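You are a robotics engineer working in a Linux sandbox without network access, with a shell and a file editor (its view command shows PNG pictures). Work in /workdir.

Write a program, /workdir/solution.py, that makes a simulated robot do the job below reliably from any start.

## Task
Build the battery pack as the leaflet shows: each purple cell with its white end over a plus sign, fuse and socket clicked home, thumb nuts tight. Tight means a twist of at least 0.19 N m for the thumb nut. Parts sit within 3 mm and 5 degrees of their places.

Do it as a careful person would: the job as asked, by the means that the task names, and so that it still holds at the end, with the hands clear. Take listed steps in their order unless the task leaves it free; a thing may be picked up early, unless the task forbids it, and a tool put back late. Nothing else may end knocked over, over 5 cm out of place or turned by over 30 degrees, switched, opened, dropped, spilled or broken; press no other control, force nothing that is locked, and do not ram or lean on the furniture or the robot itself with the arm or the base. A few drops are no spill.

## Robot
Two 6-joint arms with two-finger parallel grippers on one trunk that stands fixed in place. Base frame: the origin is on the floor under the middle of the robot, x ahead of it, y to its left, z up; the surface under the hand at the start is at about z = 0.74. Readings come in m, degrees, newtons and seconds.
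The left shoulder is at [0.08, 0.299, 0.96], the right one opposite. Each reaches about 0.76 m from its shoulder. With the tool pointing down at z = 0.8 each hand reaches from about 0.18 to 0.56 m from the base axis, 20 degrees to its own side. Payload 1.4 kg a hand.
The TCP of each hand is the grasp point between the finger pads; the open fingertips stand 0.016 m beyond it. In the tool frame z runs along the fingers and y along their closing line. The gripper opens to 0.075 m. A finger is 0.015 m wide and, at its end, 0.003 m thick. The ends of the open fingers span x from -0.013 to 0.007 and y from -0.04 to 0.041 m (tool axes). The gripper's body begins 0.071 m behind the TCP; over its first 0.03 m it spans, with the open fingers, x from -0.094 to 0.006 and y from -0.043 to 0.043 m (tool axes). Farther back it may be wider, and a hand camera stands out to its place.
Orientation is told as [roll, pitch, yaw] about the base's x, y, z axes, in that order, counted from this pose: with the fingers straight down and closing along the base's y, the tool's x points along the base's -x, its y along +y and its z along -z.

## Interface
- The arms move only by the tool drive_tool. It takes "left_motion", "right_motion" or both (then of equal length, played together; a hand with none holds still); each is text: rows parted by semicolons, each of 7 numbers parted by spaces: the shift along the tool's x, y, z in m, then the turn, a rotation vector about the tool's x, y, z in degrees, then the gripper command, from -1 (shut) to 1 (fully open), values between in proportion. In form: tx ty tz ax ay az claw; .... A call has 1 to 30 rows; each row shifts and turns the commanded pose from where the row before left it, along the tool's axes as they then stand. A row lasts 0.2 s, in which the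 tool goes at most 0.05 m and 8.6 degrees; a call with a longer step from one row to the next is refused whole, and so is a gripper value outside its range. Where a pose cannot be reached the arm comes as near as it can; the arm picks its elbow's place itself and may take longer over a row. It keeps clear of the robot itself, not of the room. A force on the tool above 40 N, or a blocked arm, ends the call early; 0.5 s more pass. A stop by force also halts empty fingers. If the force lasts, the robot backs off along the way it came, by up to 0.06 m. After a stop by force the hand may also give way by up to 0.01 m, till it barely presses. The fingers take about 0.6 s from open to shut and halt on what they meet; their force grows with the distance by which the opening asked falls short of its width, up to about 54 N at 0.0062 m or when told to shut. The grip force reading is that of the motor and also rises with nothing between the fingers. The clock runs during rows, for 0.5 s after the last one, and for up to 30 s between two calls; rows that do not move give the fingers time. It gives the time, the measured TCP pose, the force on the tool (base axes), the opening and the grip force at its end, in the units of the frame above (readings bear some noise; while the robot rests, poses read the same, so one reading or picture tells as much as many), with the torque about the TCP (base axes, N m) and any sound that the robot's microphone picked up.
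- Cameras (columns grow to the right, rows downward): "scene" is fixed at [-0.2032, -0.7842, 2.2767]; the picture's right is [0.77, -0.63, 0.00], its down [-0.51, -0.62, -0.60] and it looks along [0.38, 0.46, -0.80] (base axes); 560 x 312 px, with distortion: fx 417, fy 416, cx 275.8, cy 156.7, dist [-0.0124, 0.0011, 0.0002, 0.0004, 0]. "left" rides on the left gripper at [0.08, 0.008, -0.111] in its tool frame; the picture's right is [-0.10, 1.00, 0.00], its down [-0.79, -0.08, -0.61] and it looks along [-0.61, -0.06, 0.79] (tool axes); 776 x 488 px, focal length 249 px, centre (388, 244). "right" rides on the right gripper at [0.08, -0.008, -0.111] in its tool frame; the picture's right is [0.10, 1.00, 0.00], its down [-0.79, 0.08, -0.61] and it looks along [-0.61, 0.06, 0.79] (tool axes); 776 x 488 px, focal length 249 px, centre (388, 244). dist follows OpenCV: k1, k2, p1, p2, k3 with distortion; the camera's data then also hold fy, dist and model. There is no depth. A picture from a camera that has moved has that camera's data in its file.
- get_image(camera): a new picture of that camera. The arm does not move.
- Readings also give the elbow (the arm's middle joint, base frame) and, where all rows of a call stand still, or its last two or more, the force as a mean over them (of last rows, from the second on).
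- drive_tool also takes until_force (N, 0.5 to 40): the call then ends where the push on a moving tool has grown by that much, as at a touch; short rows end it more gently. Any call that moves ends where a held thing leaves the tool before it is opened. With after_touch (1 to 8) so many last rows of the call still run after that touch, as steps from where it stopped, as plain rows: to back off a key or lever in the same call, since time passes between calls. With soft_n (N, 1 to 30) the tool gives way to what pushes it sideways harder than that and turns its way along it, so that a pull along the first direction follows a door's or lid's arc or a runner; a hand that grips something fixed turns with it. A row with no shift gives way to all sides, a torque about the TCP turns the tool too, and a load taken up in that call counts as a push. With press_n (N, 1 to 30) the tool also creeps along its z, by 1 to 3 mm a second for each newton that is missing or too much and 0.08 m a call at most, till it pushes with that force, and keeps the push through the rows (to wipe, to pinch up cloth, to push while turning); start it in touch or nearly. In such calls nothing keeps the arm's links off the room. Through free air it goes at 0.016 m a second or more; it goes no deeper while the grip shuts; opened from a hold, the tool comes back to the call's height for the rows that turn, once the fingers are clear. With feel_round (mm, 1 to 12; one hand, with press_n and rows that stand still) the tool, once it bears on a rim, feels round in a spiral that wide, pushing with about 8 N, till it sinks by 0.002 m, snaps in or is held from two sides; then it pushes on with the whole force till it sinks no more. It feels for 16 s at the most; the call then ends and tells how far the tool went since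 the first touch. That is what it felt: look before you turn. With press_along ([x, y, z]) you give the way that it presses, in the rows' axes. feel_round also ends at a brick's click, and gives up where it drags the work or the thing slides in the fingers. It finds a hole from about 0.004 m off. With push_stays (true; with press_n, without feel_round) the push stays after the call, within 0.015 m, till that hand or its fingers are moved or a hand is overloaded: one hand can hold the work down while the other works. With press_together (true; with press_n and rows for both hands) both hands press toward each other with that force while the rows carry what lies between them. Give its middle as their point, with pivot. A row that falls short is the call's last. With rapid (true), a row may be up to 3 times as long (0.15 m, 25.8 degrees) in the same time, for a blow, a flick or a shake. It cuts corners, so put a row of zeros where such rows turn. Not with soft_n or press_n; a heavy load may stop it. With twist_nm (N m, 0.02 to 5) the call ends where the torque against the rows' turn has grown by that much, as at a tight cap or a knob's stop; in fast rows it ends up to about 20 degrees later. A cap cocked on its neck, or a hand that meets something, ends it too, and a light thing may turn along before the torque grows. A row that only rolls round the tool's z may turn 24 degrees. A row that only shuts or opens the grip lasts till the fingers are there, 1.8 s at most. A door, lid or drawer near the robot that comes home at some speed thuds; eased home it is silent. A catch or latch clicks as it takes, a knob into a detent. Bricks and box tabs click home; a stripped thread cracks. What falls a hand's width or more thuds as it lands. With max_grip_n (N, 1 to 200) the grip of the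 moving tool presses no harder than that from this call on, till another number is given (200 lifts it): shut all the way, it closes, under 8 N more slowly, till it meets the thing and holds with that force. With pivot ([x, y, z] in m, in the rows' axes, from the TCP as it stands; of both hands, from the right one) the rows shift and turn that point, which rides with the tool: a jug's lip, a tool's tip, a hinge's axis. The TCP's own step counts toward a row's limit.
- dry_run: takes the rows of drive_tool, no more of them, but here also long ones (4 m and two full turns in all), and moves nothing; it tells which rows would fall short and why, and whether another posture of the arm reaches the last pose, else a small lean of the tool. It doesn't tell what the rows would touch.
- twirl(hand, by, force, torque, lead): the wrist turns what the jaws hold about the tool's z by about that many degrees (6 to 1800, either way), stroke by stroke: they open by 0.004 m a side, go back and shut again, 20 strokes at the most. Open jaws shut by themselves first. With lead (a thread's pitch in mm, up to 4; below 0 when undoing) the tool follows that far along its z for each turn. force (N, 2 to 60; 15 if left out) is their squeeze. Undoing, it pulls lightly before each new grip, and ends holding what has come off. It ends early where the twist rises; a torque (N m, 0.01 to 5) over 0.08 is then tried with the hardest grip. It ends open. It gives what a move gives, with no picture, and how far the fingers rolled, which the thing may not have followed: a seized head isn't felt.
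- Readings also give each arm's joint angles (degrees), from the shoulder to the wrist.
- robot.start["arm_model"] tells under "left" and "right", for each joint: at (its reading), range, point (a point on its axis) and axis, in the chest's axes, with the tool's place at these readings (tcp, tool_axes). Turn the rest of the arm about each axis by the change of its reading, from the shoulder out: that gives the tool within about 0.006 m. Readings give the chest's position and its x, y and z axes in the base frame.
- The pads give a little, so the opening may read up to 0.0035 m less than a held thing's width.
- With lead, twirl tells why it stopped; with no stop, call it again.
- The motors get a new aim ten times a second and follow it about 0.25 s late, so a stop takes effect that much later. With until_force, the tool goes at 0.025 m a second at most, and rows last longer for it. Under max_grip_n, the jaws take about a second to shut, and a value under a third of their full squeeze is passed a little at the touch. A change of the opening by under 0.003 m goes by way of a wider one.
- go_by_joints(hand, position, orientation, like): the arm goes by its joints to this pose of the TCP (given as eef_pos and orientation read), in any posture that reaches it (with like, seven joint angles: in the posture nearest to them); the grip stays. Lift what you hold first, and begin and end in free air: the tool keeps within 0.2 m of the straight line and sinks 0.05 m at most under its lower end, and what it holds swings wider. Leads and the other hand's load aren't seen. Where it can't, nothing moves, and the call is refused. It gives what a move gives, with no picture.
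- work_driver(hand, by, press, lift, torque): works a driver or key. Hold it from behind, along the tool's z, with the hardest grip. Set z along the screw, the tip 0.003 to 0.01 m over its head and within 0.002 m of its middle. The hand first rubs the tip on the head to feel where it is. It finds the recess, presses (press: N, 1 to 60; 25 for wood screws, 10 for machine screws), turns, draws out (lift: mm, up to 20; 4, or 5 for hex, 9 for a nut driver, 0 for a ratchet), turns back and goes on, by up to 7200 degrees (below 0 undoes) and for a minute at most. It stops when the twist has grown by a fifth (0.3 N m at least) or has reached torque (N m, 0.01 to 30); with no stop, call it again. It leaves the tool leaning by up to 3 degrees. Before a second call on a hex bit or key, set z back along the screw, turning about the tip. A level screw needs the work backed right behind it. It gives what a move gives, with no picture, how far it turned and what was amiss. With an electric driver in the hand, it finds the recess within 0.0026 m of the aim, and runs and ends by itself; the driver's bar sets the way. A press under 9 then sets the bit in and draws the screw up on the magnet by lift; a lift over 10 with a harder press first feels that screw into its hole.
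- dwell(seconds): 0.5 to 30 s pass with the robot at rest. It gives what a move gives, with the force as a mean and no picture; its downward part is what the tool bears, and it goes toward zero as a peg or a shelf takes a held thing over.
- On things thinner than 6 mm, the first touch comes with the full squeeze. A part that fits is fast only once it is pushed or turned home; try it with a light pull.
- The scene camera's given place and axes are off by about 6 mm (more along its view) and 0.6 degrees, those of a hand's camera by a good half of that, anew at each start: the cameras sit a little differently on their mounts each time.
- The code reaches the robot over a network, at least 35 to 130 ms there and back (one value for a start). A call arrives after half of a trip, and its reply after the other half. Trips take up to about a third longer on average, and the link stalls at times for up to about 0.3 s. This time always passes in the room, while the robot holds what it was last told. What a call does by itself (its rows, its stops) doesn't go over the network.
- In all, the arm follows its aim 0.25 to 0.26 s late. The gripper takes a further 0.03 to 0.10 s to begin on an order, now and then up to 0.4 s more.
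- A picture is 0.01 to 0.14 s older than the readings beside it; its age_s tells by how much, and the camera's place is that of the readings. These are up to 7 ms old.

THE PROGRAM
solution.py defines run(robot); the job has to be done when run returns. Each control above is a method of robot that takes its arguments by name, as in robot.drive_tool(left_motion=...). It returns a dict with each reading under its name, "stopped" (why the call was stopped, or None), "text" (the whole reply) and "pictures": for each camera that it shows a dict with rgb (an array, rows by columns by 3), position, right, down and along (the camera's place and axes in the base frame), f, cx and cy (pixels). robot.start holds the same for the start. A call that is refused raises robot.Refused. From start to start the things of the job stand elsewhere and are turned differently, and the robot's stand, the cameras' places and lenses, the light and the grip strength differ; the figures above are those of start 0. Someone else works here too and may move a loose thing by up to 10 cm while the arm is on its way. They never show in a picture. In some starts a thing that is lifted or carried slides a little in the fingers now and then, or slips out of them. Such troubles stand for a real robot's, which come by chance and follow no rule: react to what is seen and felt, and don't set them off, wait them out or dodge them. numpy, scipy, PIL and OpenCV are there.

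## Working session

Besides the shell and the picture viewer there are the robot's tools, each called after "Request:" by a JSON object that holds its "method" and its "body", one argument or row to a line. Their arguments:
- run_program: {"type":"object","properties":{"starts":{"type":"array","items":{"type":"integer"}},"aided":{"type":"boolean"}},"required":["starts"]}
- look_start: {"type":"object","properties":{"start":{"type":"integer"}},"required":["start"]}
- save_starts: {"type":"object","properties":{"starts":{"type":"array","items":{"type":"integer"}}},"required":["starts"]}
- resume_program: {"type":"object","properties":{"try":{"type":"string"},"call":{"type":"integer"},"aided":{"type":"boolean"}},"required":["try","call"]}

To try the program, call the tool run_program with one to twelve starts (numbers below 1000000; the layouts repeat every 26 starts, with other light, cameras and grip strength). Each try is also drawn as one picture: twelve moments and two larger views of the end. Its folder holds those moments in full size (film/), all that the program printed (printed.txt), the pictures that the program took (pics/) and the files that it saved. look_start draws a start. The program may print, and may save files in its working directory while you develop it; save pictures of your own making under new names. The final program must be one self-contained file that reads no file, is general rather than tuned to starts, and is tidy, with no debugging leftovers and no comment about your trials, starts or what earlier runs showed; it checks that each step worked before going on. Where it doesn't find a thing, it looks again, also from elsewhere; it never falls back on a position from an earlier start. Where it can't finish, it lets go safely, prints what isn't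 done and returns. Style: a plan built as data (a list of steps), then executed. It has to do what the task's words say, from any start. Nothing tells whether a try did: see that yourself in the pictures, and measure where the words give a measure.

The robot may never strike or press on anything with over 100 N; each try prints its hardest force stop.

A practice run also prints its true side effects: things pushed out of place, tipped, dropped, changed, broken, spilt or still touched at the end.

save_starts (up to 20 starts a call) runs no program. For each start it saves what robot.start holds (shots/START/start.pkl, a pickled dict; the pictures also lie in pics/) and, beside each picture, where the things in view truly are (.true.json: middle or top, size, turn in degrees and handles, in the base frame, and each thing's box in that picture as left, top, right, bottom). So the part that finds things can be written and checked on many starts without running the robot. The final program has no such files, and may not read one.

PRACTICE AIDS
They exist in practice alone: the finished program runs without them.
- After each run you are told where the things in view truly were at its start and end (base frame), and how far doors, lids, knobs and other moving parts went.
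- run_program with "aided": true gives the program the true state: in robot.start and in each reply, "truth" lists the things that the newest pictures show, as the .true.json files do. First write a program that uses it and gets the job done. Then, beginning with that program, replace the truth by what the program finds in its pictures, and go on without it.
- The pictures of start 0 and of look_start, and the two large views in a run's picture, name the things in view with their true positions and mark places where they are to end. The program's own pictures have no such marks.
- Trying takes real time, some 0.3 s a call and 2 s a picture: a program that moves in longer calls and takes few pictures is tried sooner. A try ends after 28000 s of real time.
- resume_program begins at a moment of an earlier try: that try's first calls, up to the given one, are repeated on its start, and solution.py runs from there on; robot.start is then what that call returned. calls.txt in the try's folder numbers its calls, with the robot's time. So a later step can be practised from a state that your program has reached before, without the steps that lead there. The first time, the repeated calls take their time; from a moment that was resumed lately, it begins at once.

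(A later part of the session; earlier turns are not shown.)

```bash
cd /workdir; ls; ls dev dev/src; wc -l dev/src/*; cat solution.py; cat dev/main.py
```

```text
dev
pics
runs
shots
solution.py
start0
v
dev:
__pycache__
b1.py
b2.py
b3.py
ba.py
c0.py
c2.py
cl.py
dv.py
ed.py
ffit.py
fit1.py
fit2.py
fixba.py
ftri.py
gr.py
h.pkl
h2.pkl
h2.py
hfit.py
j1.py
j2.py
j3.py
jd.pkl
kin.py
lg.sh
lib0.py
look.py
m.py
main.py
mo.py
mont.py
ortho.py
p1.py
p2.py
p3.py
pm.py
q.py
rec.py
resume.json
rp.py
rs.py
s1.py
s2.py
sh.py
src
src_v1
sw.pkl
sweep.py
t1.py
t2.py
t3.py
t4.py
t5.py
t6.py
tf.py
tomo.py
tr.py
tt.py
v5.pkl
wrap.py
x1.py
x2.py
x3.py
x4.py
y1.py
y2.py
y3.py
y4.py
y5.py
y6.py

dev/src:
__pycache__
a_geom.py
b_arm.py
c_vision.py
d_hand.py
e_parts.py
f_calib.py
g_scene.py
h_find.py
i_survey.py
j_plan.py
k_handle.py
l_job.py
      0 dev/src/__pycache__
    215 dev/src/a_geom.py
     84 dev/src/b_arm.py
    347 dev/src/c_vision.py
    181 dev/src/d_hand.py
    184 dev/src/e_parts.py
    138 dev/src/f_calib.py
    137 dev/src/g_scene.py
    125 dev/src/h_find.py
    123 dev/src/i_survey.py
    291 dev/src/j_plan.py
    498 dev/src/k_handle.py
    184 dev/src/l_job.py
   2507 total
import sys; sys.path.insert(0,'/workdir/dev')
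import main
def run(robot): main.run(robot,last=6,tries=3)
"""dev runner: the job with checkpoints, truth in the log, and resuming"""
from s2 import *
from l_job import *
def truth(R,kind,near):
    key={'lid':'lid','bar':'bar','blue plate':'plate','red plate':'plate'}.get(kind.name,kind.name)
    T=[(np.array(t['centre'])*1e3-[0,0,740],t.get('yaw'),t.get('tilt')) for t in (R.truth or []) if key in t['name']]
    return min(T,key=lambda t:np.linalg.norm(t[0]-near),default=None)
def start(robot):
    n=0;path=None
    if robot.start['clock']>1:
        R=json.load(open('/workdir/dev/resume.json'));path=min(list(R)[::-1],key=lambda f:round(abs(R[f]-robot.start["clock"]),1));n=int(path.split('ck_')[1].split('_')[0])
    robot=Recorder(robot,n);install(robot)
    mf=open('meas.pkl','wb')
    def meas(w,seat,fit,view):
        L=w.load;H=inv(w.housing.pose);E=inv(L.arm.error);now=E@L.pose;t=truth(robot,seat.kind,now[:3,3])
        pickle.dump(dict(n=robot.n,name=seat.name,side=L.arm.side,now=H@now,fit=H@E@fit.pose,taken=H@E@L.arm.tool@inv(L.taken),tool=H@E@L.arm.tool,truth=t,score=fit.score,H=w.housing.pose,err=L.arm.error),mf);mf.flush()
    a_geom.HOOKS['meas']=meas
    if not path: w=Assembler(robot);w.plus=w.survey();w.views=None;log('plus',w.plus);return w
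    w=load_state(path,robot);w.__class__=Assembler
    for k,v in dict(placed=[],current=None,searches=0,heard=0,plus=PLUS_SIDES).items(): w.__dict__.setdefault(k,v)
    for t in w.scene.things: t.__dict__.setdefault('failures',0);t.__dict__.setdefault('sure',t.score>.75 and t.kind not in(FUSE,SOCKET,BOARD))
    for a in w.arms:
        a.robot=robot;a.read(robot.start)
        if 'goal' not in a.__dict__: a.goal,a.drag,a.lag=a.aim,np.zeros(6),np.zeros(6)
    return w
def run(robot,skip=(),last=99,tries=4):
    import l_job;l_job.TRIES=tries;stuck=0
    w=start(robot);R=w.arms[0].robot
    try:
        plan=[s for s in build_plan(w.housing.pose,w.plus)]
        w.step=getattr(w,'step',0)
        while w.step<min(len(plan),last):
            seat=plan[w.step]
            if w.step not in skip:
                checkpoint(w,seat.name)
                try: w.fill(seat)
                except Stuck as e:
                    log('STUCK',e);print('STUCK',e);stuck+=1
                    if stuck>1 or w.step<2: break
                log('truth',truth(R,seat.kind,seat.place),'seat',seat.place)
            w.step+=1
        w.park();print('done')
    except Exception: log(traceback.format_exc());print(traceback.format_exc()[-300:])
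    checkpoint(w,'end');import resource;log('mem',resource.getrusage(0).ru_maxrss//1000)wc: dev/src/__pycache__: Is a directory
```

```bash
cd /workdir/dev/src; cat a_*.py b_*.py
```

```text
import collections
import contextlib
import copy
import functools
import itertools

import cv2
import numpy as np
from scipy.linalg import block_diag
from scipy.spatial import ConvexHull, cKDTree
from scipy.spatial.transform import Rotation

# ---------------------------------------------------------------- poses
# Lengths are in mm. A pose is a 4 x 4 matrix. Heights count from the bench top.

HOOKS = {}  # dev
log, note, show, checkpoint = [lambda *a, k=k: HOOKS[k](*a) if k in HOOKS else None for k in ("log", "note", "show", "checkpoint")]  # dev
BENCH_Z = 740.0
X, Y, Z = np.eye(3)


def unit(v):
    return v / (np.linalg.norm(v, axis=-1, keepdims=True) + 1e-12)


def rotation(vector):
    """The matrix of a rotation vector in radians."""
    return cv2.Rodrigues(np.array(vector, float))[0]


def rotvec(matrix):
    return Rotation.from_matrix(matrix[..., :3, :3]).as_rotvec()


def pose(place=(0, 0, 0), axes=None):
    out = np.eye(4)
    out[:3, 3] = place
    if axes is not None:
        out[:3, :3] = axes
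    return out


def shift(x=0.0, y=0.0, z=0.0):
    return pose((x, y, z))


def turn(axis, degrees):
    """The turn about an axis through the origin; an array of angles gives a stack of poses."""
    angle = np.radians(degrees)[..., None, None]
    k = np.zeros((4, 4))
    k[:3, :3] = np.cross(np.eye(3), unit(axis))
    return np.eye(4) + np.sin(angle) * k + (1 - np.cos(angle)) * k @ k


def inv(t):
    return np.linalg.inv(t)


def apply(t, points):
    return np.asarray(points) @ t[:3, :3].T + t[:3, 3]


def nudged(t, delta):
    """The pose shifted by delta[:3] and turned about its own origin by delta[3:] (outer axes)."""
    return pose(t[:3, 3] + delta[:3], rotation(delta[3:]) @ t[:3, :3])


def difference(to, start):
    """The delta for which nudged(start, delta) is `to`."""
    return np.concatenate([to[..., :3, 3] - start[..., :3, 3], rotvec(to @ inv(start))], -1)


def angle_between(a, b):
    return np.degrees(np.arccos(np.clip(unit(a) @ unit(b), -1, 1)))


def heading(v):
    return np.degrees(np.arctan2(v[1], v[0]))


def grid(*axes):
    """All points that combine the given coordinates."""
    return np.array(list(itertools.product(*map(np.atleast_1d, axes))), float)


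# ---------------------------------------------------------------- solids and shapes

class Solid:
    """A convex body: its bounding planes, and points with tangents along its edges."""

    def __init__(self, planes, corners, paint, points=(), tangents=(), spine=(), radius=0.0):
        self.planes, self.corners, self.paint, self.radius = np.array(planes, float), corners, paint, radius
        self.points, self.tangents, self.spine = (
            np.reshape(a, (-1, 3)) for a in (points, tangents, spine))


def along(a, b, step):
    """Evenly spread points between a and b, and the tangent at each."""
    a, b = np.array(a, float), np.array(b, float)
    count = max(1, int(np.linalg.norm(b - a) / step + 0.37))
    share = (np.arange(count)[:, None] + 0.5) / count
    return a + share * (b - a), np.tile(unit(b - a), (count, 1))


def box(x, y, z, paint, step=4.0):
    """A box between the given bounds. With step 0 its edges aren't looked for in pictures."""
    bounds = np.sort([x, y, z], axis=1)
    planes = [[*(s * np.eye(3)[i]), s * bounds[i, k]] for i in range(3) for k, s in enumerate((-1, 1))]
    thick = bounds[:, 1] - bounds[:, 0] > 0.3
    edges = []
    for corner in itertools.product(*[(0, 1) if t else (1,) for t in thick]):
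        for i in range(3):
            if step and corner[i] == 0:
                a = bounds[range(3), corner]
                b = a.copy()
                b[i] = bounds[i, 1]
                edges.append(along(a, b, step))
    return Solid(planes, grid(*bounds), paint, *[np.vstack(e) for e in zip(*edges)])


def rod(axis, middle, radius, ends, paint, step=3.0):
    """A cylinder along axis 0, 1 or 2; `middle` holds the other two coordinates."""
    w = np.eye(3)[axis]
    u, v = np.delete(np.eye(3), axis, 0)
    foot = middle[0] * u + middle[1] * v

    def ring(count):
        a = np.arange(count)[:, None] * 2 * np.pi / count
        return np.cos(a) * u + np.sin(a) * v

    planes = [[*n, n @ foot + radius * np.cos(np.pi / 16)] for n in ring(16)]
    planes += [[*-w, -min(ends)], [*w, max(ends)]]
    corners = np.vstack([foot + e * w + radius * ring(16) for e in ends])
    if not step:
        return Solid(planes, corners, paint)
    out = ring(max(10, int(2 * np.pi * radius / step + 0.37)))
    thick = abs(ends[1] - ends[0]) > 0.3
    rims = ends if thick else ends[1:]
    points = np.vstack([foot + e * w + radius * out for e in rims])
    tangents = np.vstack([np.cross(w, out) for _ in rims])
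    spine = along(foot + ends[0] * w, foot + ends[1] * w, step)[0] if thick else ()
    solid = Solid(planes, corners, paint, points, tangents, spine, radius)
    solid.axis = w
    return solid


def hull(corners, paint, edges=(), step=2.0):
    """The convex hull of the corners; `edges` lists the pairs of corners to look for."""
    corners = np.array(corners, float)
    equations = ConvexHull(corners).equations * [1, 1, 1, -1]
    planes = equations[np.unique(equations.round(4), axis=0, return_index=True)[1]]
    lines = [along(corners[a], corners[b], step) for a, b in edges]
    return Solid(planes, corners, paint, *[np.vstack(e) for e in zip(*lines)])


class Shape:
    """A union of solids in a frame of its own."""

    def __init__(self, solids):
        self.solids = solids
        self.paints = np.array([s.paint for s in solids])
        self.corners = np.vstack([s.corners for s in solids])
        self.bounds = np.array([self.corners.min(0), self.corners.max(0)])
        self.points = np.vstack([s.points for s in solids])
        self.tangents = np.vstack([s.tangents for s in solids])
        rods = [s for s in solids if len(s.spine)]
        self.spine = np.vstack([np.zeros((0, 7))] + [
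            np.c_[s.spine, np.tile([*s.axis, s.radius], (len(s.spine), 1))] for s in rods])
        self.groups = []
        for count in sorted({len(s.planes) for s in solids}):
            index = np.array([i for i, s in enumerate(solids) if len(s.planes) == count])
            planes = np.array([solids[i].planes for i in index], np.float32).transpose(1, 0, 2)
            self.groups.append((index, np.ascontiguousarray(planes)))

    def outline(self, eye):
        """Edge points and tangents, with the contours of the rods as seen from the eye."""
        middle, axis, radius = self.spine[:, :3], self.spine[:, 3:6], self.spine[:, 6:]
        out = eye - middle
        out -= axis * (out * axis).sum(1, keepdims=True)
        lean = np.minimum(radius / (np.linalg.norm(out, axis=1, keepdims=True) + 1e-9), 1)
        out = unit(out)
        side = np.cross(axis, out) * np.sqrt(1 - lean ** 2)
        contours = [middle + radius * (lean * out + s * side) for s in (1, -1)]
        return np.vstack([self.points] + contours), np.vstack([self.tangents, axis, axis])

    def may_meet(self, eye, rays):
        """Which rays from the eye pass through the shape's bounding box."""
        cross = (self.bounds - eye)[:, None] / np.where(rays == 0, 1e-9, rays)
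        return np.maximum(cross.min(0).max(1), 0) <= cross.max(0).min(1) + 1e-6

    def cast(self, eye, rays):
        """For each ray from the eye: the multiple of it to the first hit, the solid, the normal."""
        rays = rays.astype(np.float32)
        each = np.arange(len(rays))
        reach, solid, normal = np.full(len(rays), np.inf), np.zeros(len(rays), int), np.zeros_like(rays)
        for index, planes in self.groups:
            room = (planes[..., 3] - planes[..., :3] @ eye.astype(np.float32))[..., None]
            rate = (planes[..., :3].reshape(-1, 3) @ rays.T).reshape(*planes.shape[:2], -1)
            rate[rate == 0] = 1e-9
            cross = room / rate
            entries = np.where(rate < 0, cross, np.float32(0))
            enter = entries.max(0)
            leave = np.where(rate > 0, cross, np.float32(np.inf)).min(0)
            enter[(enter > leave) | (enter <= 0)] = np.inf
            first = enter.argmin(0)
            hit = each[enter[first, each] < reach]
            reach[hit], solid[hit] = enter[first[hit], hit], index[first[hit]]
            normal[hit] = planes[entries[:, first[hit], hit].argmax(0), first[hit], :3]
        return reach, solid, normal

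    def distance(self, points):
        """A lower bound of each point's distance from the shape; below zero inside it."""
        points = np.c_[points, -np.ones(len(points))].astype(np.float32)
        return np.min([(planes.reshape(-1, 4) @ points.T).reshape(*planes.shape[:2], -1).max(0).min(0)
                       for _, planes in self.groups], axis=0)
from a_geom import *  # dev

# ---------------------------------------------------------------- kinematics
# Joints, in degrees: swing, shoulder, elbow, wrist pitch, wrist side, roll.

JOINT_LOW = np.array([-110.0, -70, 11, -68, -80, -114])
JOINT_HIGH = np.array([110.0, 110, 155, 98, 80, 114])
INWARD_SWING = 68.0
JOINT_AXES = (Z, Y, Y, Y, X, Z)
LINK_MASSES = ((1, 0.8, (0, 0, 132)), (2, 1.0, (0, 0, 126)), (3, 0.8, (0, 0, 37)), (5, 0.7, (4, 0, 67)))
OFFSET_SPREAD = np.array([1.0, 1.5, 1.5, 2, 2, 4])
USUAL_GIVE = np.array([0, 0.05, 0.1, 0.7, 0.7, 0])
GIVE_SPREAD = np.array([0.01, 0.06, 0.15, 0.4, 0.4, 0.3])
POINTING_DOWN = turn(Y, 180)


def tool_pose(place, yaw=0.0, forward=0.0, roll=0.0):
    """A tool pose: fingers down, then rolled, tipped forward and turned about the vertical."""
    return shift(*place) @ turn(Z, yaw) @ turn(Y, -forward) @ turn(X, roll) @ POINTING_DOWN


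class Kinematics:
    def __init__(self, start, side):
        model = start["arm_model"][side]
        points = np.array(model["point"]) * 1000
        foot, shoulder, _, elbow, wrist, cross, roll = points
        roll_axis = unit(np.array(model["axis"][6]))
        centre = roll + roll_axis * ((cross - roll) @ roll_axis)
        self.foot = np.r_[foot[:2], shoulder[2] - BENCH_Z] + np.array(start["chest position"]) * 1000
        self.lengths = np.linalg.norm([(shoulder - foot) * [1, 1, 0], elbow - shoulder,
                                       wrist - elbow, centre - wrist], axis=1)
        self.tool_offset = np.array(model["tool_axes"]) @ (np.array(model["tcp"]) * 1000 - centre)
        self.links = [shift(*self.foot), shift(x=self.lengths[0]),
                      *(shift(z=length) for length in self.lengths[1:]), np.eye(4)]
        self.low, self.high = JOINT_LOW.copy(), JOINT_HIGH.copy()
        (self.low if side == "left" else self.high)[0] = -np.sign(self.foot[1]) * INWARD_SWING

    def frames(self, joints):
        frames, frame = [], np.eye(4)
        for i, (link, axis) in enumerate(zip(self.links, JOINT_AXES)):
            frame = frame @ link @ turn(axis, joints[..., i])
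            frames.append(frame)
        return frames

    def forward(self, joints):
        return self.frames(joints)[-1] @ shift(*self.tool_offset)

    def weight_torques(self, joints):
        frames = self.frames(joints)
        torques = np.zeros(joints.shape)
        for link, mass, middle in LINK_MASSES:
            place = frames[link] @ np.r_[middle, 1.0]
            for i in range(1, link + 1):
                lever, axis = place - frames[i][..., 3], frames[i][..., :3, :3] @ JOINT_AXES[i]
                torques[..., i] += mass * 0.00981 * (lever[..., 0] * axis[..., 1] - lever[..., 1] * axis[..., 0])
        return torques

    def inverse(self, tools):
        """The joints for tool poses. Out of reach, the elbow comes out below zero."""
        offset, upper, fore, link = self.lengths
        axes = tools[..., :3, :3]
        centre = tools[..., :3, 3] - axes @ self.tool_offset - self.foot
        swing = np.arctan2(centre[..., 1], centre[..., 0])
        cos, sin = np.cos(swing)[..., None], np.sin(swing)[..., None]
        radial = cos * axes[..., 0, :] + sin * axes[..., 1, :]
        lateral = cos * axes[..., 1, :] - sin * axes[..., 0, :]
        pitch = np.arctan2(radial[..., 2], axes[..., 2, 2]) % (2 * np.pi)
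        side = -np.arcsin(np.clip(lateral[..., 2], -1, 1))
        roll = np.arctan2(lateral[..., 0], lateral[..., 1])
        out = np.hypot(centre[..., 0], centre[..., 1]) - offset - link * np.sin(pitch)
        up = centre[..., 2] - link * np.cos(pitch)
        stretch = (out ** 2 + up ** 2 - upper ** 2 - fore ** 2) / (2 * upper * fore)
        elbow = np.arccos(np.clip(stretch, -1, 1))
        shoulder = np.arctan2(out, up) - np.arctan2(fore * np.sin(elbow), upper + fore * np.cos(elbow))
        wrist = pitch - shoulder - elbow
        elbow = elbow - np.maximum(stretch - 1, 0)
        return np.degrees(np.stack([swing, shoulder, elbow, wrist, side, roll], -1))

    def slack(self, joints):
        """Degrees left to the nearest joint limit; below zero beyond it."""
        return np.minimum(joints - self.low, self.high - joints).min(-1)

    def clip(self, joints):
        return np.clip(joints, self.low, self.high)
```

```bash
cd /workdir/dev/src; cat c_*.py
```

```text
from a_geom import *  # dev

# ---------------------------------------------------------------- fitting shapes to pictures

UNSEEN, OTHER, BENCH, PALE, GREY, DARK, BLACK, RED, ORANGE, YELLOW, GREEN, BLUE, PURPLE = range(13)
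# What things are made of: a typical colour, and the tints that it shows in pictures, the usual one first.
PAINTS = {
    "background": ((110, 150, 185), (UNSEEN, *range(1, 13))),
    "hand": ((50, 52, 58), (UNSEEN, DARK, BLACK, GREY)),
    "plastic": ((185, 188, 192), (GREY, PALE, DARK)),
    "base": ((150, 152, 155), (GREY, PALE, DARK)),
    "floor": ((120, 122, 126), (GREY, PALE, DARK)),
    "steel": ((215, 215, 220), (GREY, PALE, DARK, BENCH, OTHER)),
    "white": ((225, 226, 228), (GREY, PALE)),
    "hole": ((100, 125, 150), (UNSEEN, *range(1, 13))),
    "ink": ((22, 22, 24), (BLACK, DARK)),
    "slate": ((62, 65, 72), (DARK, BLACK, GREY)),
    "red": ((200, 50, 45), (RED,)),
    "blue": ((40, 75, 170), (BLUE,)),
    "purple": ((135, 70, 190), (PURPLE,)),
    "orange": ((220, 100, 30), (ORANGE, RED)),
    "yellow": ((205, 175, 25), (YELLOW,)),
    "brass": ((150, 115, 25), (YELLOW, ORANGE, BLACK, OTHER)),
    "bore": ((50, 30, 5), (UNSEEN, *range(1, 13))),
    "green": ((50, 115, 65), (GREEN,))}
PAINT_COLOURS = np.array([colour for colour, _ in PAINTS.values()], float)
PAINT_TINTS = np.array([np.isin(np.arange(13), tints) for _, tints in PAINTS.values()])
USUAL_TINTS = np.array([tints[0] for _, tints in PAINTS.values()])


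@functools.lru_cache(maxsize=64)
def paint_numbers(shape):
    return np.array([list(PAINTS).index(name) for name in shape.paints])


class View:
    """A picture, with the camera's pose and the shapes of the hand that hide part of it."""

    def __init__(self, picture, camera):
        self.rgb = cv2.GaussianBlur(np.ascontiguousarray(picture["rgb"]), (0, 0), 0.6)
        self.focal = picture["f"]
        self.centre = np.array([picture["cx"], picture["cy"]]) - 0.5
        self.camera = camera
        self.riders, self.sighting, self.balance = [], None, np.ones(3, np.float32)

    def pixels(self, local):
        return local[..., :2] / np.maximum(local[..., 2:], 1e-6) * self.focal + self.centre

    def project(self, points):
        return self.pixels(apply(inv(self.camera), points))

    def rays(self, pixels):
        flat = (np.asarray(pixels) - self.centre) / self.focal
        return np.concatenate([flat, np.ones_like(flat[..., :1])], -1)

    def on_level(self, pixels, height):
        """Where the pixels' rays meet the level plane at that height."""
        rays = self.rays(pixels) @ self.camera[:3, :3].T
        return self.camera[:3, 3] + rays * (height - self.camera[2, 3]) / np.minimum(rays[..., 2:], -1e-6)

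    def inside(self, pixels, margin=3):
        return ((pixels > margin) & (pixels < np.array(self.rgb.shape[1::-1]) - 1 - margin)).all(-1)

    def sample(self, pixels):
        if not pixels.size:
            return np.zeros((*pixels.shape[:-1], 3))
        pixels = pixels.astype(np.float32)
        return cv2.remap(self.rgb, pixels[..., 0], pixels[..., 1], cv2.INTER_LINEAR,
                         borderMode=cv2.BORDER_REPLICATE).astype(np.float32)

    def tints(self):
        """The kind of colour at each pixel."""
        hue, saturation, value = cv2.split(cv2.cvtColor(self.rgb * self.balance / 185, cv2.COLOR_RGB2HSV))
        bluish = (hue > 192) & (hue < 232)
        vivid = (saturation > 0.42) & (value > 0.22)
        rules = {RED: vivid & ((hue < 11) | (hue > 335)),
                 ORANGE: vivid & (hue < 31),
                 YELLOW: vivid & (hue < 64),
                 GREEN: (saturation > 0.25) & (value > 0.2) & (hue > 108) & (hue < 175),
                 PURPLE: (saturation > 0.25) & (value > 0.22) & (hue > 245) & (hue < 310),
                 BLUE: vivid & (hue > 200) & (hue < 245) & (saturation > 0.63),
                 BLACK: value < 0.2,
                 BENCH: bluish & (saturation > 0.27) & (value > 0.5),
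                 DARK: (value < 0.55) & (saturation < 0.36),
                 PALE: bluish & (saturation > 0.15),
                 GREY: saturation < 0.2}
        tints = np.select(list(rules.values()), list(rules), OTHER).astype(np.uint8)
        rows, columns = tints.shape
        coarse = np.mgrid[2:rows:4, 2:columns:4][::-1].transpose(1, 2, 0)
        hand = (self.trace([], self.rays(coarse.reshape(-1, 2)))[1] >= 0).reshape(coarse.shape[:2])
        hand = cv2.dilate(hand.astype(np.uint8), np.ones((3, 3), np.uint8))
        tints[cv2.resize(hand, (columns, rows), interpolation=cv2.INTER_NEAREST) > 0] = UNSEEN
        return tints

    def tints_at(self, points):
        local = apply(inv(self.camera), points)
        pixels = self.pixels(local)
        seen = (local[..., 2] > 20) & self.inside(pixels, 0)
        column, row = np.moveaxis(np.rint(pixels * seen[..., None]).astype(int), -1, 0)
        return np.where(seen, self.tints[row, column], UNSEEN)

    def trace(self, bodies, rays):
        """Depth, body number, paint and expected colour for rays in the camera's frame."""
        depth, which = np.full(len(rays), np.inf), np.full(len(rays), -1)
        paint, light = np.zeros(len(rays), int), np.ones(len(rays))
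        bodies = list(bodies) + [(shape, self.camera @ at) for shape, at in self.riders]
        for number, (shape, at) in enumerate(bodies):
            eye = inv(at) @ self.camera
            turned = rays @ eye[:3, :3].T
            near = np.flatnonzero(shape.may_meet(eye[:3, 3], turned))
            if len(near):
                reach, solid, normal = shape.cast(eye[:3, 3], turned[near])
                first = reach < depth[near]
                hit = near[first]
                depth[hit], which[hit] = reach[first], number
                paint[hit] = paint_numbers(shape)[solid[first]]
                light[hit] = 0.7 + 0.3 * normal[first] @ at[2, :3]
        return depth, which, paint, PAINT_COLOURS[paint] * light[:, None]


def colour_balance(views):
    """Gains that give the bench its usual colour in the pictures of one camera."""
    colours = []
    for view in views:
        pixels = view.project(view.camera[:3, 3] * [1, 1, 0] + grid(range(-60, 121, 10), range(-150, 151, 10), 0))
        colours.append(view.sample(pixels[None, view.inside(pixels)])[0])
    colours = np.vstack(colours).astype(np.float32)
    hue, saturation, value = cv2.cvtColor(colours[None], cv2.COLOR_RGB2HSV)[0].T
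    bench = (hue > 185) & (hue < 235) & (saturation > 0.22) & (saturation < 0.62) & (value > 80)
    bench &= saturation >= np.percentile(saturation[bench], 30)
    return (PAINT_COLOURS[0] / np.median(colours[bench], 0)).astype(np.float32)


class Edges:
    """The edges of one body that a view should show, and what lies on either side of each.

    Of a body in the hand's shade, any face may be the darker one."""

    SIDES = np.array([1, -1])[:, None, None]

    def __init__(self, view, shape, at, others=(), most=700, margin=3.0, shaded=False):
        self.view, self.shaded = view, shaded
        seen = inv(view.camera) @ at
        points, tangents = shape.outline(inv(seen)[:3, 3])
        local = apply(seen, points)
        keep = np.flatnonzero((local[:, 2] > 25) & view.inside(view.pixels(local)))
        runs = np.abs(tangents[keep]).argmax(1)
        rare_first = np.random.default_rng(0).random(len(keep)) * np.bincount(runs, minlength=3)[runs]
        keep = keep[np.argsort(rare_first)[:4 * most]]
        bodies = [(shape, at)] + list(others)
        depth = view.trace(bodies, local[keep] / local[keep, 2:])[0]
        keep = keep[depth > local[keep, 2] - 0.08]
        pixels = view.pixels(local[keep])
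        run = view.pixels(local[keep] + 0.1 * tangents[keep] @ seen[:3, :3].T) - pixels
        normals = unit(run[:, ::-1] * [1, -1])
        probes = (pixels + self.SIDES * normals).reshape(-1, 2)
        depth, which, paint, colour = (a.reshape(2, len(keep), *a.shape[1:])
                                       for a in view.trace(bodies, view.rays(probes)))
        colour = np.where(paint[..., None] == 0, view.sample(pixels + margin * self.SIDES * normals),
                          colour / view.balance)
        step = colour[0] - colour[1]
        covered = ((which > 0) & (depth < local[keep, 2] - 1.5)).any(0)
        plain = (np.linalg.norm(step, axis=1) > 40) | (which < 0).any(0)
        good = np.flatnonzero(plain & ~covered & (which == 0).any(0))[:most]
        self.index, self.paint = keep[good], paint[:, good]
        self.points, self.normals, self.step = points[self.index], normals[good], step[good]
        self.found, self.weight = pixels[good], np.zeros(len(good))

    def tints_agree(self, at, moves):
        """For each move in the picture, side and edge: whether the tint there is what it should be."""
        allowed = PAINT_TINTS[self.paint]
        allowed[..., [OTHER, DARK, BLACK]] |= self.shaded
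        for side in (0, 1):
            bare = np.flatnonzero(self.paint[side] == 0)
            allowed[side, bare, USUAL_TINTS[self.paint[1 - side, bare]]] = False
        probes = self.view.project(apply(at, self.points)) + np.where(
            self.paint == 0, 2.6, 1.6 + 0.7 * self.shaded)[..., None] * self.SIDES * self.normals
        column, row = np.moveaxis(np.rint(probes).astype(int) + np.array(moves, int)[:, None, None], -1, 0)
        rows, columns = self.view.tints.shape
        tints = self.view.tints[row.clip(0, rows - 1), column.clip(0, columns - 1)]
        return allowed[[[0], [1]], np.arange(len(self.points)), tints]

    def slid(self, at, mm):
        """The pose, moved across the view by `mm` at most, at which the tints agree best."""
        if len(self.points) < 8:
            return at
        middle = apply(at, self.points.mean(0))
        scale = apply(inv(self.view.camera), middle)[2] / self.view.focal
        stride = max(1, int(mm / scale / 6))
        moves = grid(*[np.arange(-7, 8) * stride] * 2)
        moves = moves[np.hypot(*moves.T) * scale < mm]
        score = self.tints_agree(at, moves).mean((1, 2)) - 0.003 * np.hypot(*moves.T) * scale
        return shift(*self.view.camera[:3, :2] @ moves[score.argmax()] * scale) @ at

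    def search(self, at, reach):
        """Finds each edge within `reach` pixels of where the pose puts it."""
        pixels = self.view.project(apply(at, self.points))
        offsets = np.arange(-reach - 1, reach + 1.1, 0.5)
        profile = self.view.sample(pixels[:, None] + offsets[:, None] * self.normals[:, None])
        change = profile[:, 2:] - profile[:, :-2]
        slope = (change * unit(self.step)[:, None]).sum(2)
        if self.shaded:
            slope = np.where((self.paint[0] == self.paint[1])[:, None], np.abs(slope), slope)
        slope *= np.clip(slope / (np.linalg.norm(change, axis=2) + 1e-6) / 0.7, 0, 1)
        before, here, after = slope[:, :-2], slope[:, 1:-1], slope[:, 2:]
        offsets = offsets[2:-2]
        full = 0.3 * np.maximum(np.linalg.norm(self.step, axis=1, keepdims=True), 30)
        strength = np.minimum(here / full, 1) * ((here > before) & (here >= after) & (here > 4))
        peak = (strength * np.exp(-0.7 * (offsets / reach) ** 2)).argmax(1)
        pick = np.arange(len(peak)), peak
        bend = np.minimum(before[pick] - 2 * here[pick] + after[pick], -1e-6)
        fine = np.clip(0.25 * (before[pick] - after[pick]) / bend, -0.3, 0.3)
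        self.found = pixels + (offsets[peak] + fine)[:, None] * self.normals
        self.weight = np.clip((strength[pick] - 0.15) / 0.5, 0, 1)

    def misses(self, at):
        return ((self.view.project(apply(at, self.points)) - self.found) * self.normals).sum(1)

    def equations(self, at, scale):
        """Robust normal equations for a nudge of the body's pose."""
        world = apply(at, self.points)
        local = apply(inv(self.view.camera), world)
        slant = (self.normals * local[:, :2]).sum(1) / local[:, 2]
        rate = (np.c_[self.normals, -slant] * self.view.focal / local[:, 2:]) @ self.view.camera[:3, :3].T
        jacobian = np.c_[rate, np.cross(world - at[:3, 3], rate)]
        miss = self.misses(at)
        weight = self.weight / (1 + (miss / scale) ** 2) ** 2
        return (jacobian.T * weight) @ jacobian, -(jacobian.T * weight) @ miss

    def support(self, at):
        return (self.weight / (1 + (self.misses(at) / 0.9) ** 4)).sum()


def stiffness(mm, degrees, axes=np.eye(3)):
    """The information matrix of a pose that is known to so many mm and degrees along the axes."""
    spread = np.r_[np.ones(3) * mm, np.radians(np.ones(3) * degrees)]
    frame = np.kron(np.eye(2), axes)
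    return frame @ np.diag(spread ** -2.0) @ frame.T


class Fit:
    """The pose of a shape that best matches the edges in the views, starting from a guess.

    Where there are several views, each may see the shape a little off, as its camera is.
    With `slide`, the colours first place it in each view, within so many mm."""

    def __init__(self, views, shape, guess, prior, others=(), reaches=(6, 3, 1.5), most=700, slide=0, shaded=False):
        own = [Edges(view, shape, guess, others, 120).slid(guess, slide) if slide else guess for view in views]
        at = own[0] if len(views) == 1 else guess
        firm = stiffness(1.4, 0.3) if len(views) > 1 else stiffness(0.003, 0.001)
        for stage, reach in enumerate(reaches):
            if stage == 0 or np.abs(difference(at, traced) * [1, 1, 1, 40, 40, 40]).max() > 1:
                traced = at
                self.edges = [Edges(view, shape, seen, others, most, reach + 1, shaded)
                              for view, seen in zip(views, own)]
            for _ in range(2):
                for edges, seen in zip(self.edges, own):
                    edges.search(seen, reach)
                for scale in (0.8 * reach, 0.5 * reach):
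                    terms = [edges.equations(seen, scale) for edges, seen in zip(self.edges, own)]
                    normals, pulls = np.array([t[0] for t in terms]), np.array([t[1] for t in terms])[..., None]
                    gaps = difference(np.array(own), at)[..., None]
                    apart = np.linalg.norm(gaps[:, :3], axis=1, keepdims=True)
                    tie = firm / (1 + (apart / max(3, np.median(apart))) ** 2)
                    gains = np.linalg.inv(normals + tie)
                    self.information = (tie @ gains @ normals).sum(0)
                    pull = (tie @ gains @ (pulls + normals @ gaps)).sum(0)[:, 0] + prior @ difference(guess, at)
                    step = np.linalg.solve(self.information + prior, pull)
                    steps = gains @ (pulls + tie @ (step[:, None] - gaps))
                    at, own = nudged(at, step), [nudged(seen, delta[:, 0]) for seen, delta in zip(own, steps)]
        self.pose, self.own = at, own
        self.count = sum(len(edges.points) for edges in self.edges)
        self.support = sum(edges.support(seen) for edges, seen in zip(self.edges, own))
        self.share = self.support / max(self.count, 1)

    def agreement(self):
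        """The share of the edges that have the right tints on both sides."""
        return sum(edges.tints_agree(seen, [(0, 0)]).all(1).sum()
                   for edges, seen in zip(self.edges, self.own)) / max(self.count, 1)


class Overhead:
    """The views merged into maps of a patch of the bench, as if seen from straight above."""

    def __init__(self, views, low, high, step=2.0):
        self.views, self.low, self.step = views, np.array(low[:2], float), step
        self.x, self.y = (np.arange(a, b, step, dtype=np.float32) for a, b in zip(low[:2], high))
        self.layers = {}

    def layer(self, view, height):
        """The view's tint at each cell of the level plane at that height."""
        seen = inv(view.camera) @ shift(*self.low, height)
        plane = seen[:3, [1, 0, 3]] * [self.step, self.step, 1]
        lens = np.array([[view.focal, 0, view.centre[0]], [0, view.focal, view.centre[1]], [0, 0, 1]])
        return cv2.warpPerspective(view.tints, lens @ plane, (len(self.y), len(self.x)),
                                   flags=cv2.WARP_INVERSE_MAP | cv2.INTER_NEAREST)

    def weights(self):
        """For each view, how much it counts at each cell: the more, the steeper it looks down on it."""
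        cameras = np.array([view.camera[:3, 3] for view in self.views], np.float32)
        return [np.rint(255 * (z * z / ((self.x[:, None] - x) ** 2 + (self.y - y) ** 2 + z * z)) ** 3).astype(np.uint8)
                for x, y, z in cameras]

    def share(self, tints, height):
        """At each cell, the share of the views that show one of the tints."""
        if height not in self.layers:
            votes = np.zeros((13, len(self.x) * len(self.y)), np.uint16)
            for view, weight in zip(self.views, self.weights):
                near = np.flatnonzero(weight > 1)
                votes[self.layer(view, height).ravel()[near], near] += weight.ravel()[near]
            votes[UNSEEN] = 0
            self.layers[height] = (votes * (np.float32(255) / (votes.sum(0, np.float32) + 1))).astype(np.uint8)
        return self.layers[height][list(tints)].sum(0, np.float32).reshape(len(self.x), -1) / 255

    def cells(self, points):
        index = np.rint((points[..., :2] - self.low) / self.step).astype(int)
        return np.clip(index[..., 0], 0, len(self.x) - 1), np.clip(index[..., 1], 0, len(self.y) - 1)

    def search(self, pattern, yaws, count, apart):
        """The best matches of a pattern, as (score, level pose on the bench), `apart` mm from each other.

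        A pattern lists (weight, tints, height, points); its first entry tells where to try it."""
        maps = [self.share(tints, height) for _, tints, height, _ in pattern]
        anchor = pattern[0][3].mean(0)
        near = cv2.blur(maps[0], (5, 5))[::2, ::2]
        spots = np.argwhere(near > 0.25 * min(near.max(), 0.8) + 0.01) * 2
        if not len(spots):
            return []
        border = int(260 / self.step)
        width = len(self.y) + 2 * border
        maps = [np.pad(shares, border).ravel() for shares in maps]
        scores = np.zeros((len(yaws), len(spots)), np.float32)
        for k, axes in enumerate(turn(Z, yaws)[:, :2, :2]):
            for shares, (weight, _, _, points) in zip(maps, pattern):
                offsets = np.rint((points - anchor) @ axes.T / self.step).astype(int) + border
                scores[k] += weight * shares[(offsets @ [width, 1])[:, None] + spots @ [width, 1]].mean(0)
        scores /= sum(max(entry[0], 0) for entry in pattern)
        spots = spots * self.step + self.low
        best, matches = scores.max(0), []
        while len(matches) < count and best.max() > 0:
            i = best.argmax()
            matches.append((best[i], shift(*spots[i]) @ turn(Z, yaws[scores[:, i].argmax()]) @ shift(*-anchor)))
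            best[np.linalg.norm(spots - spots[i], axis=1) < apart] = 0
        return matches
```

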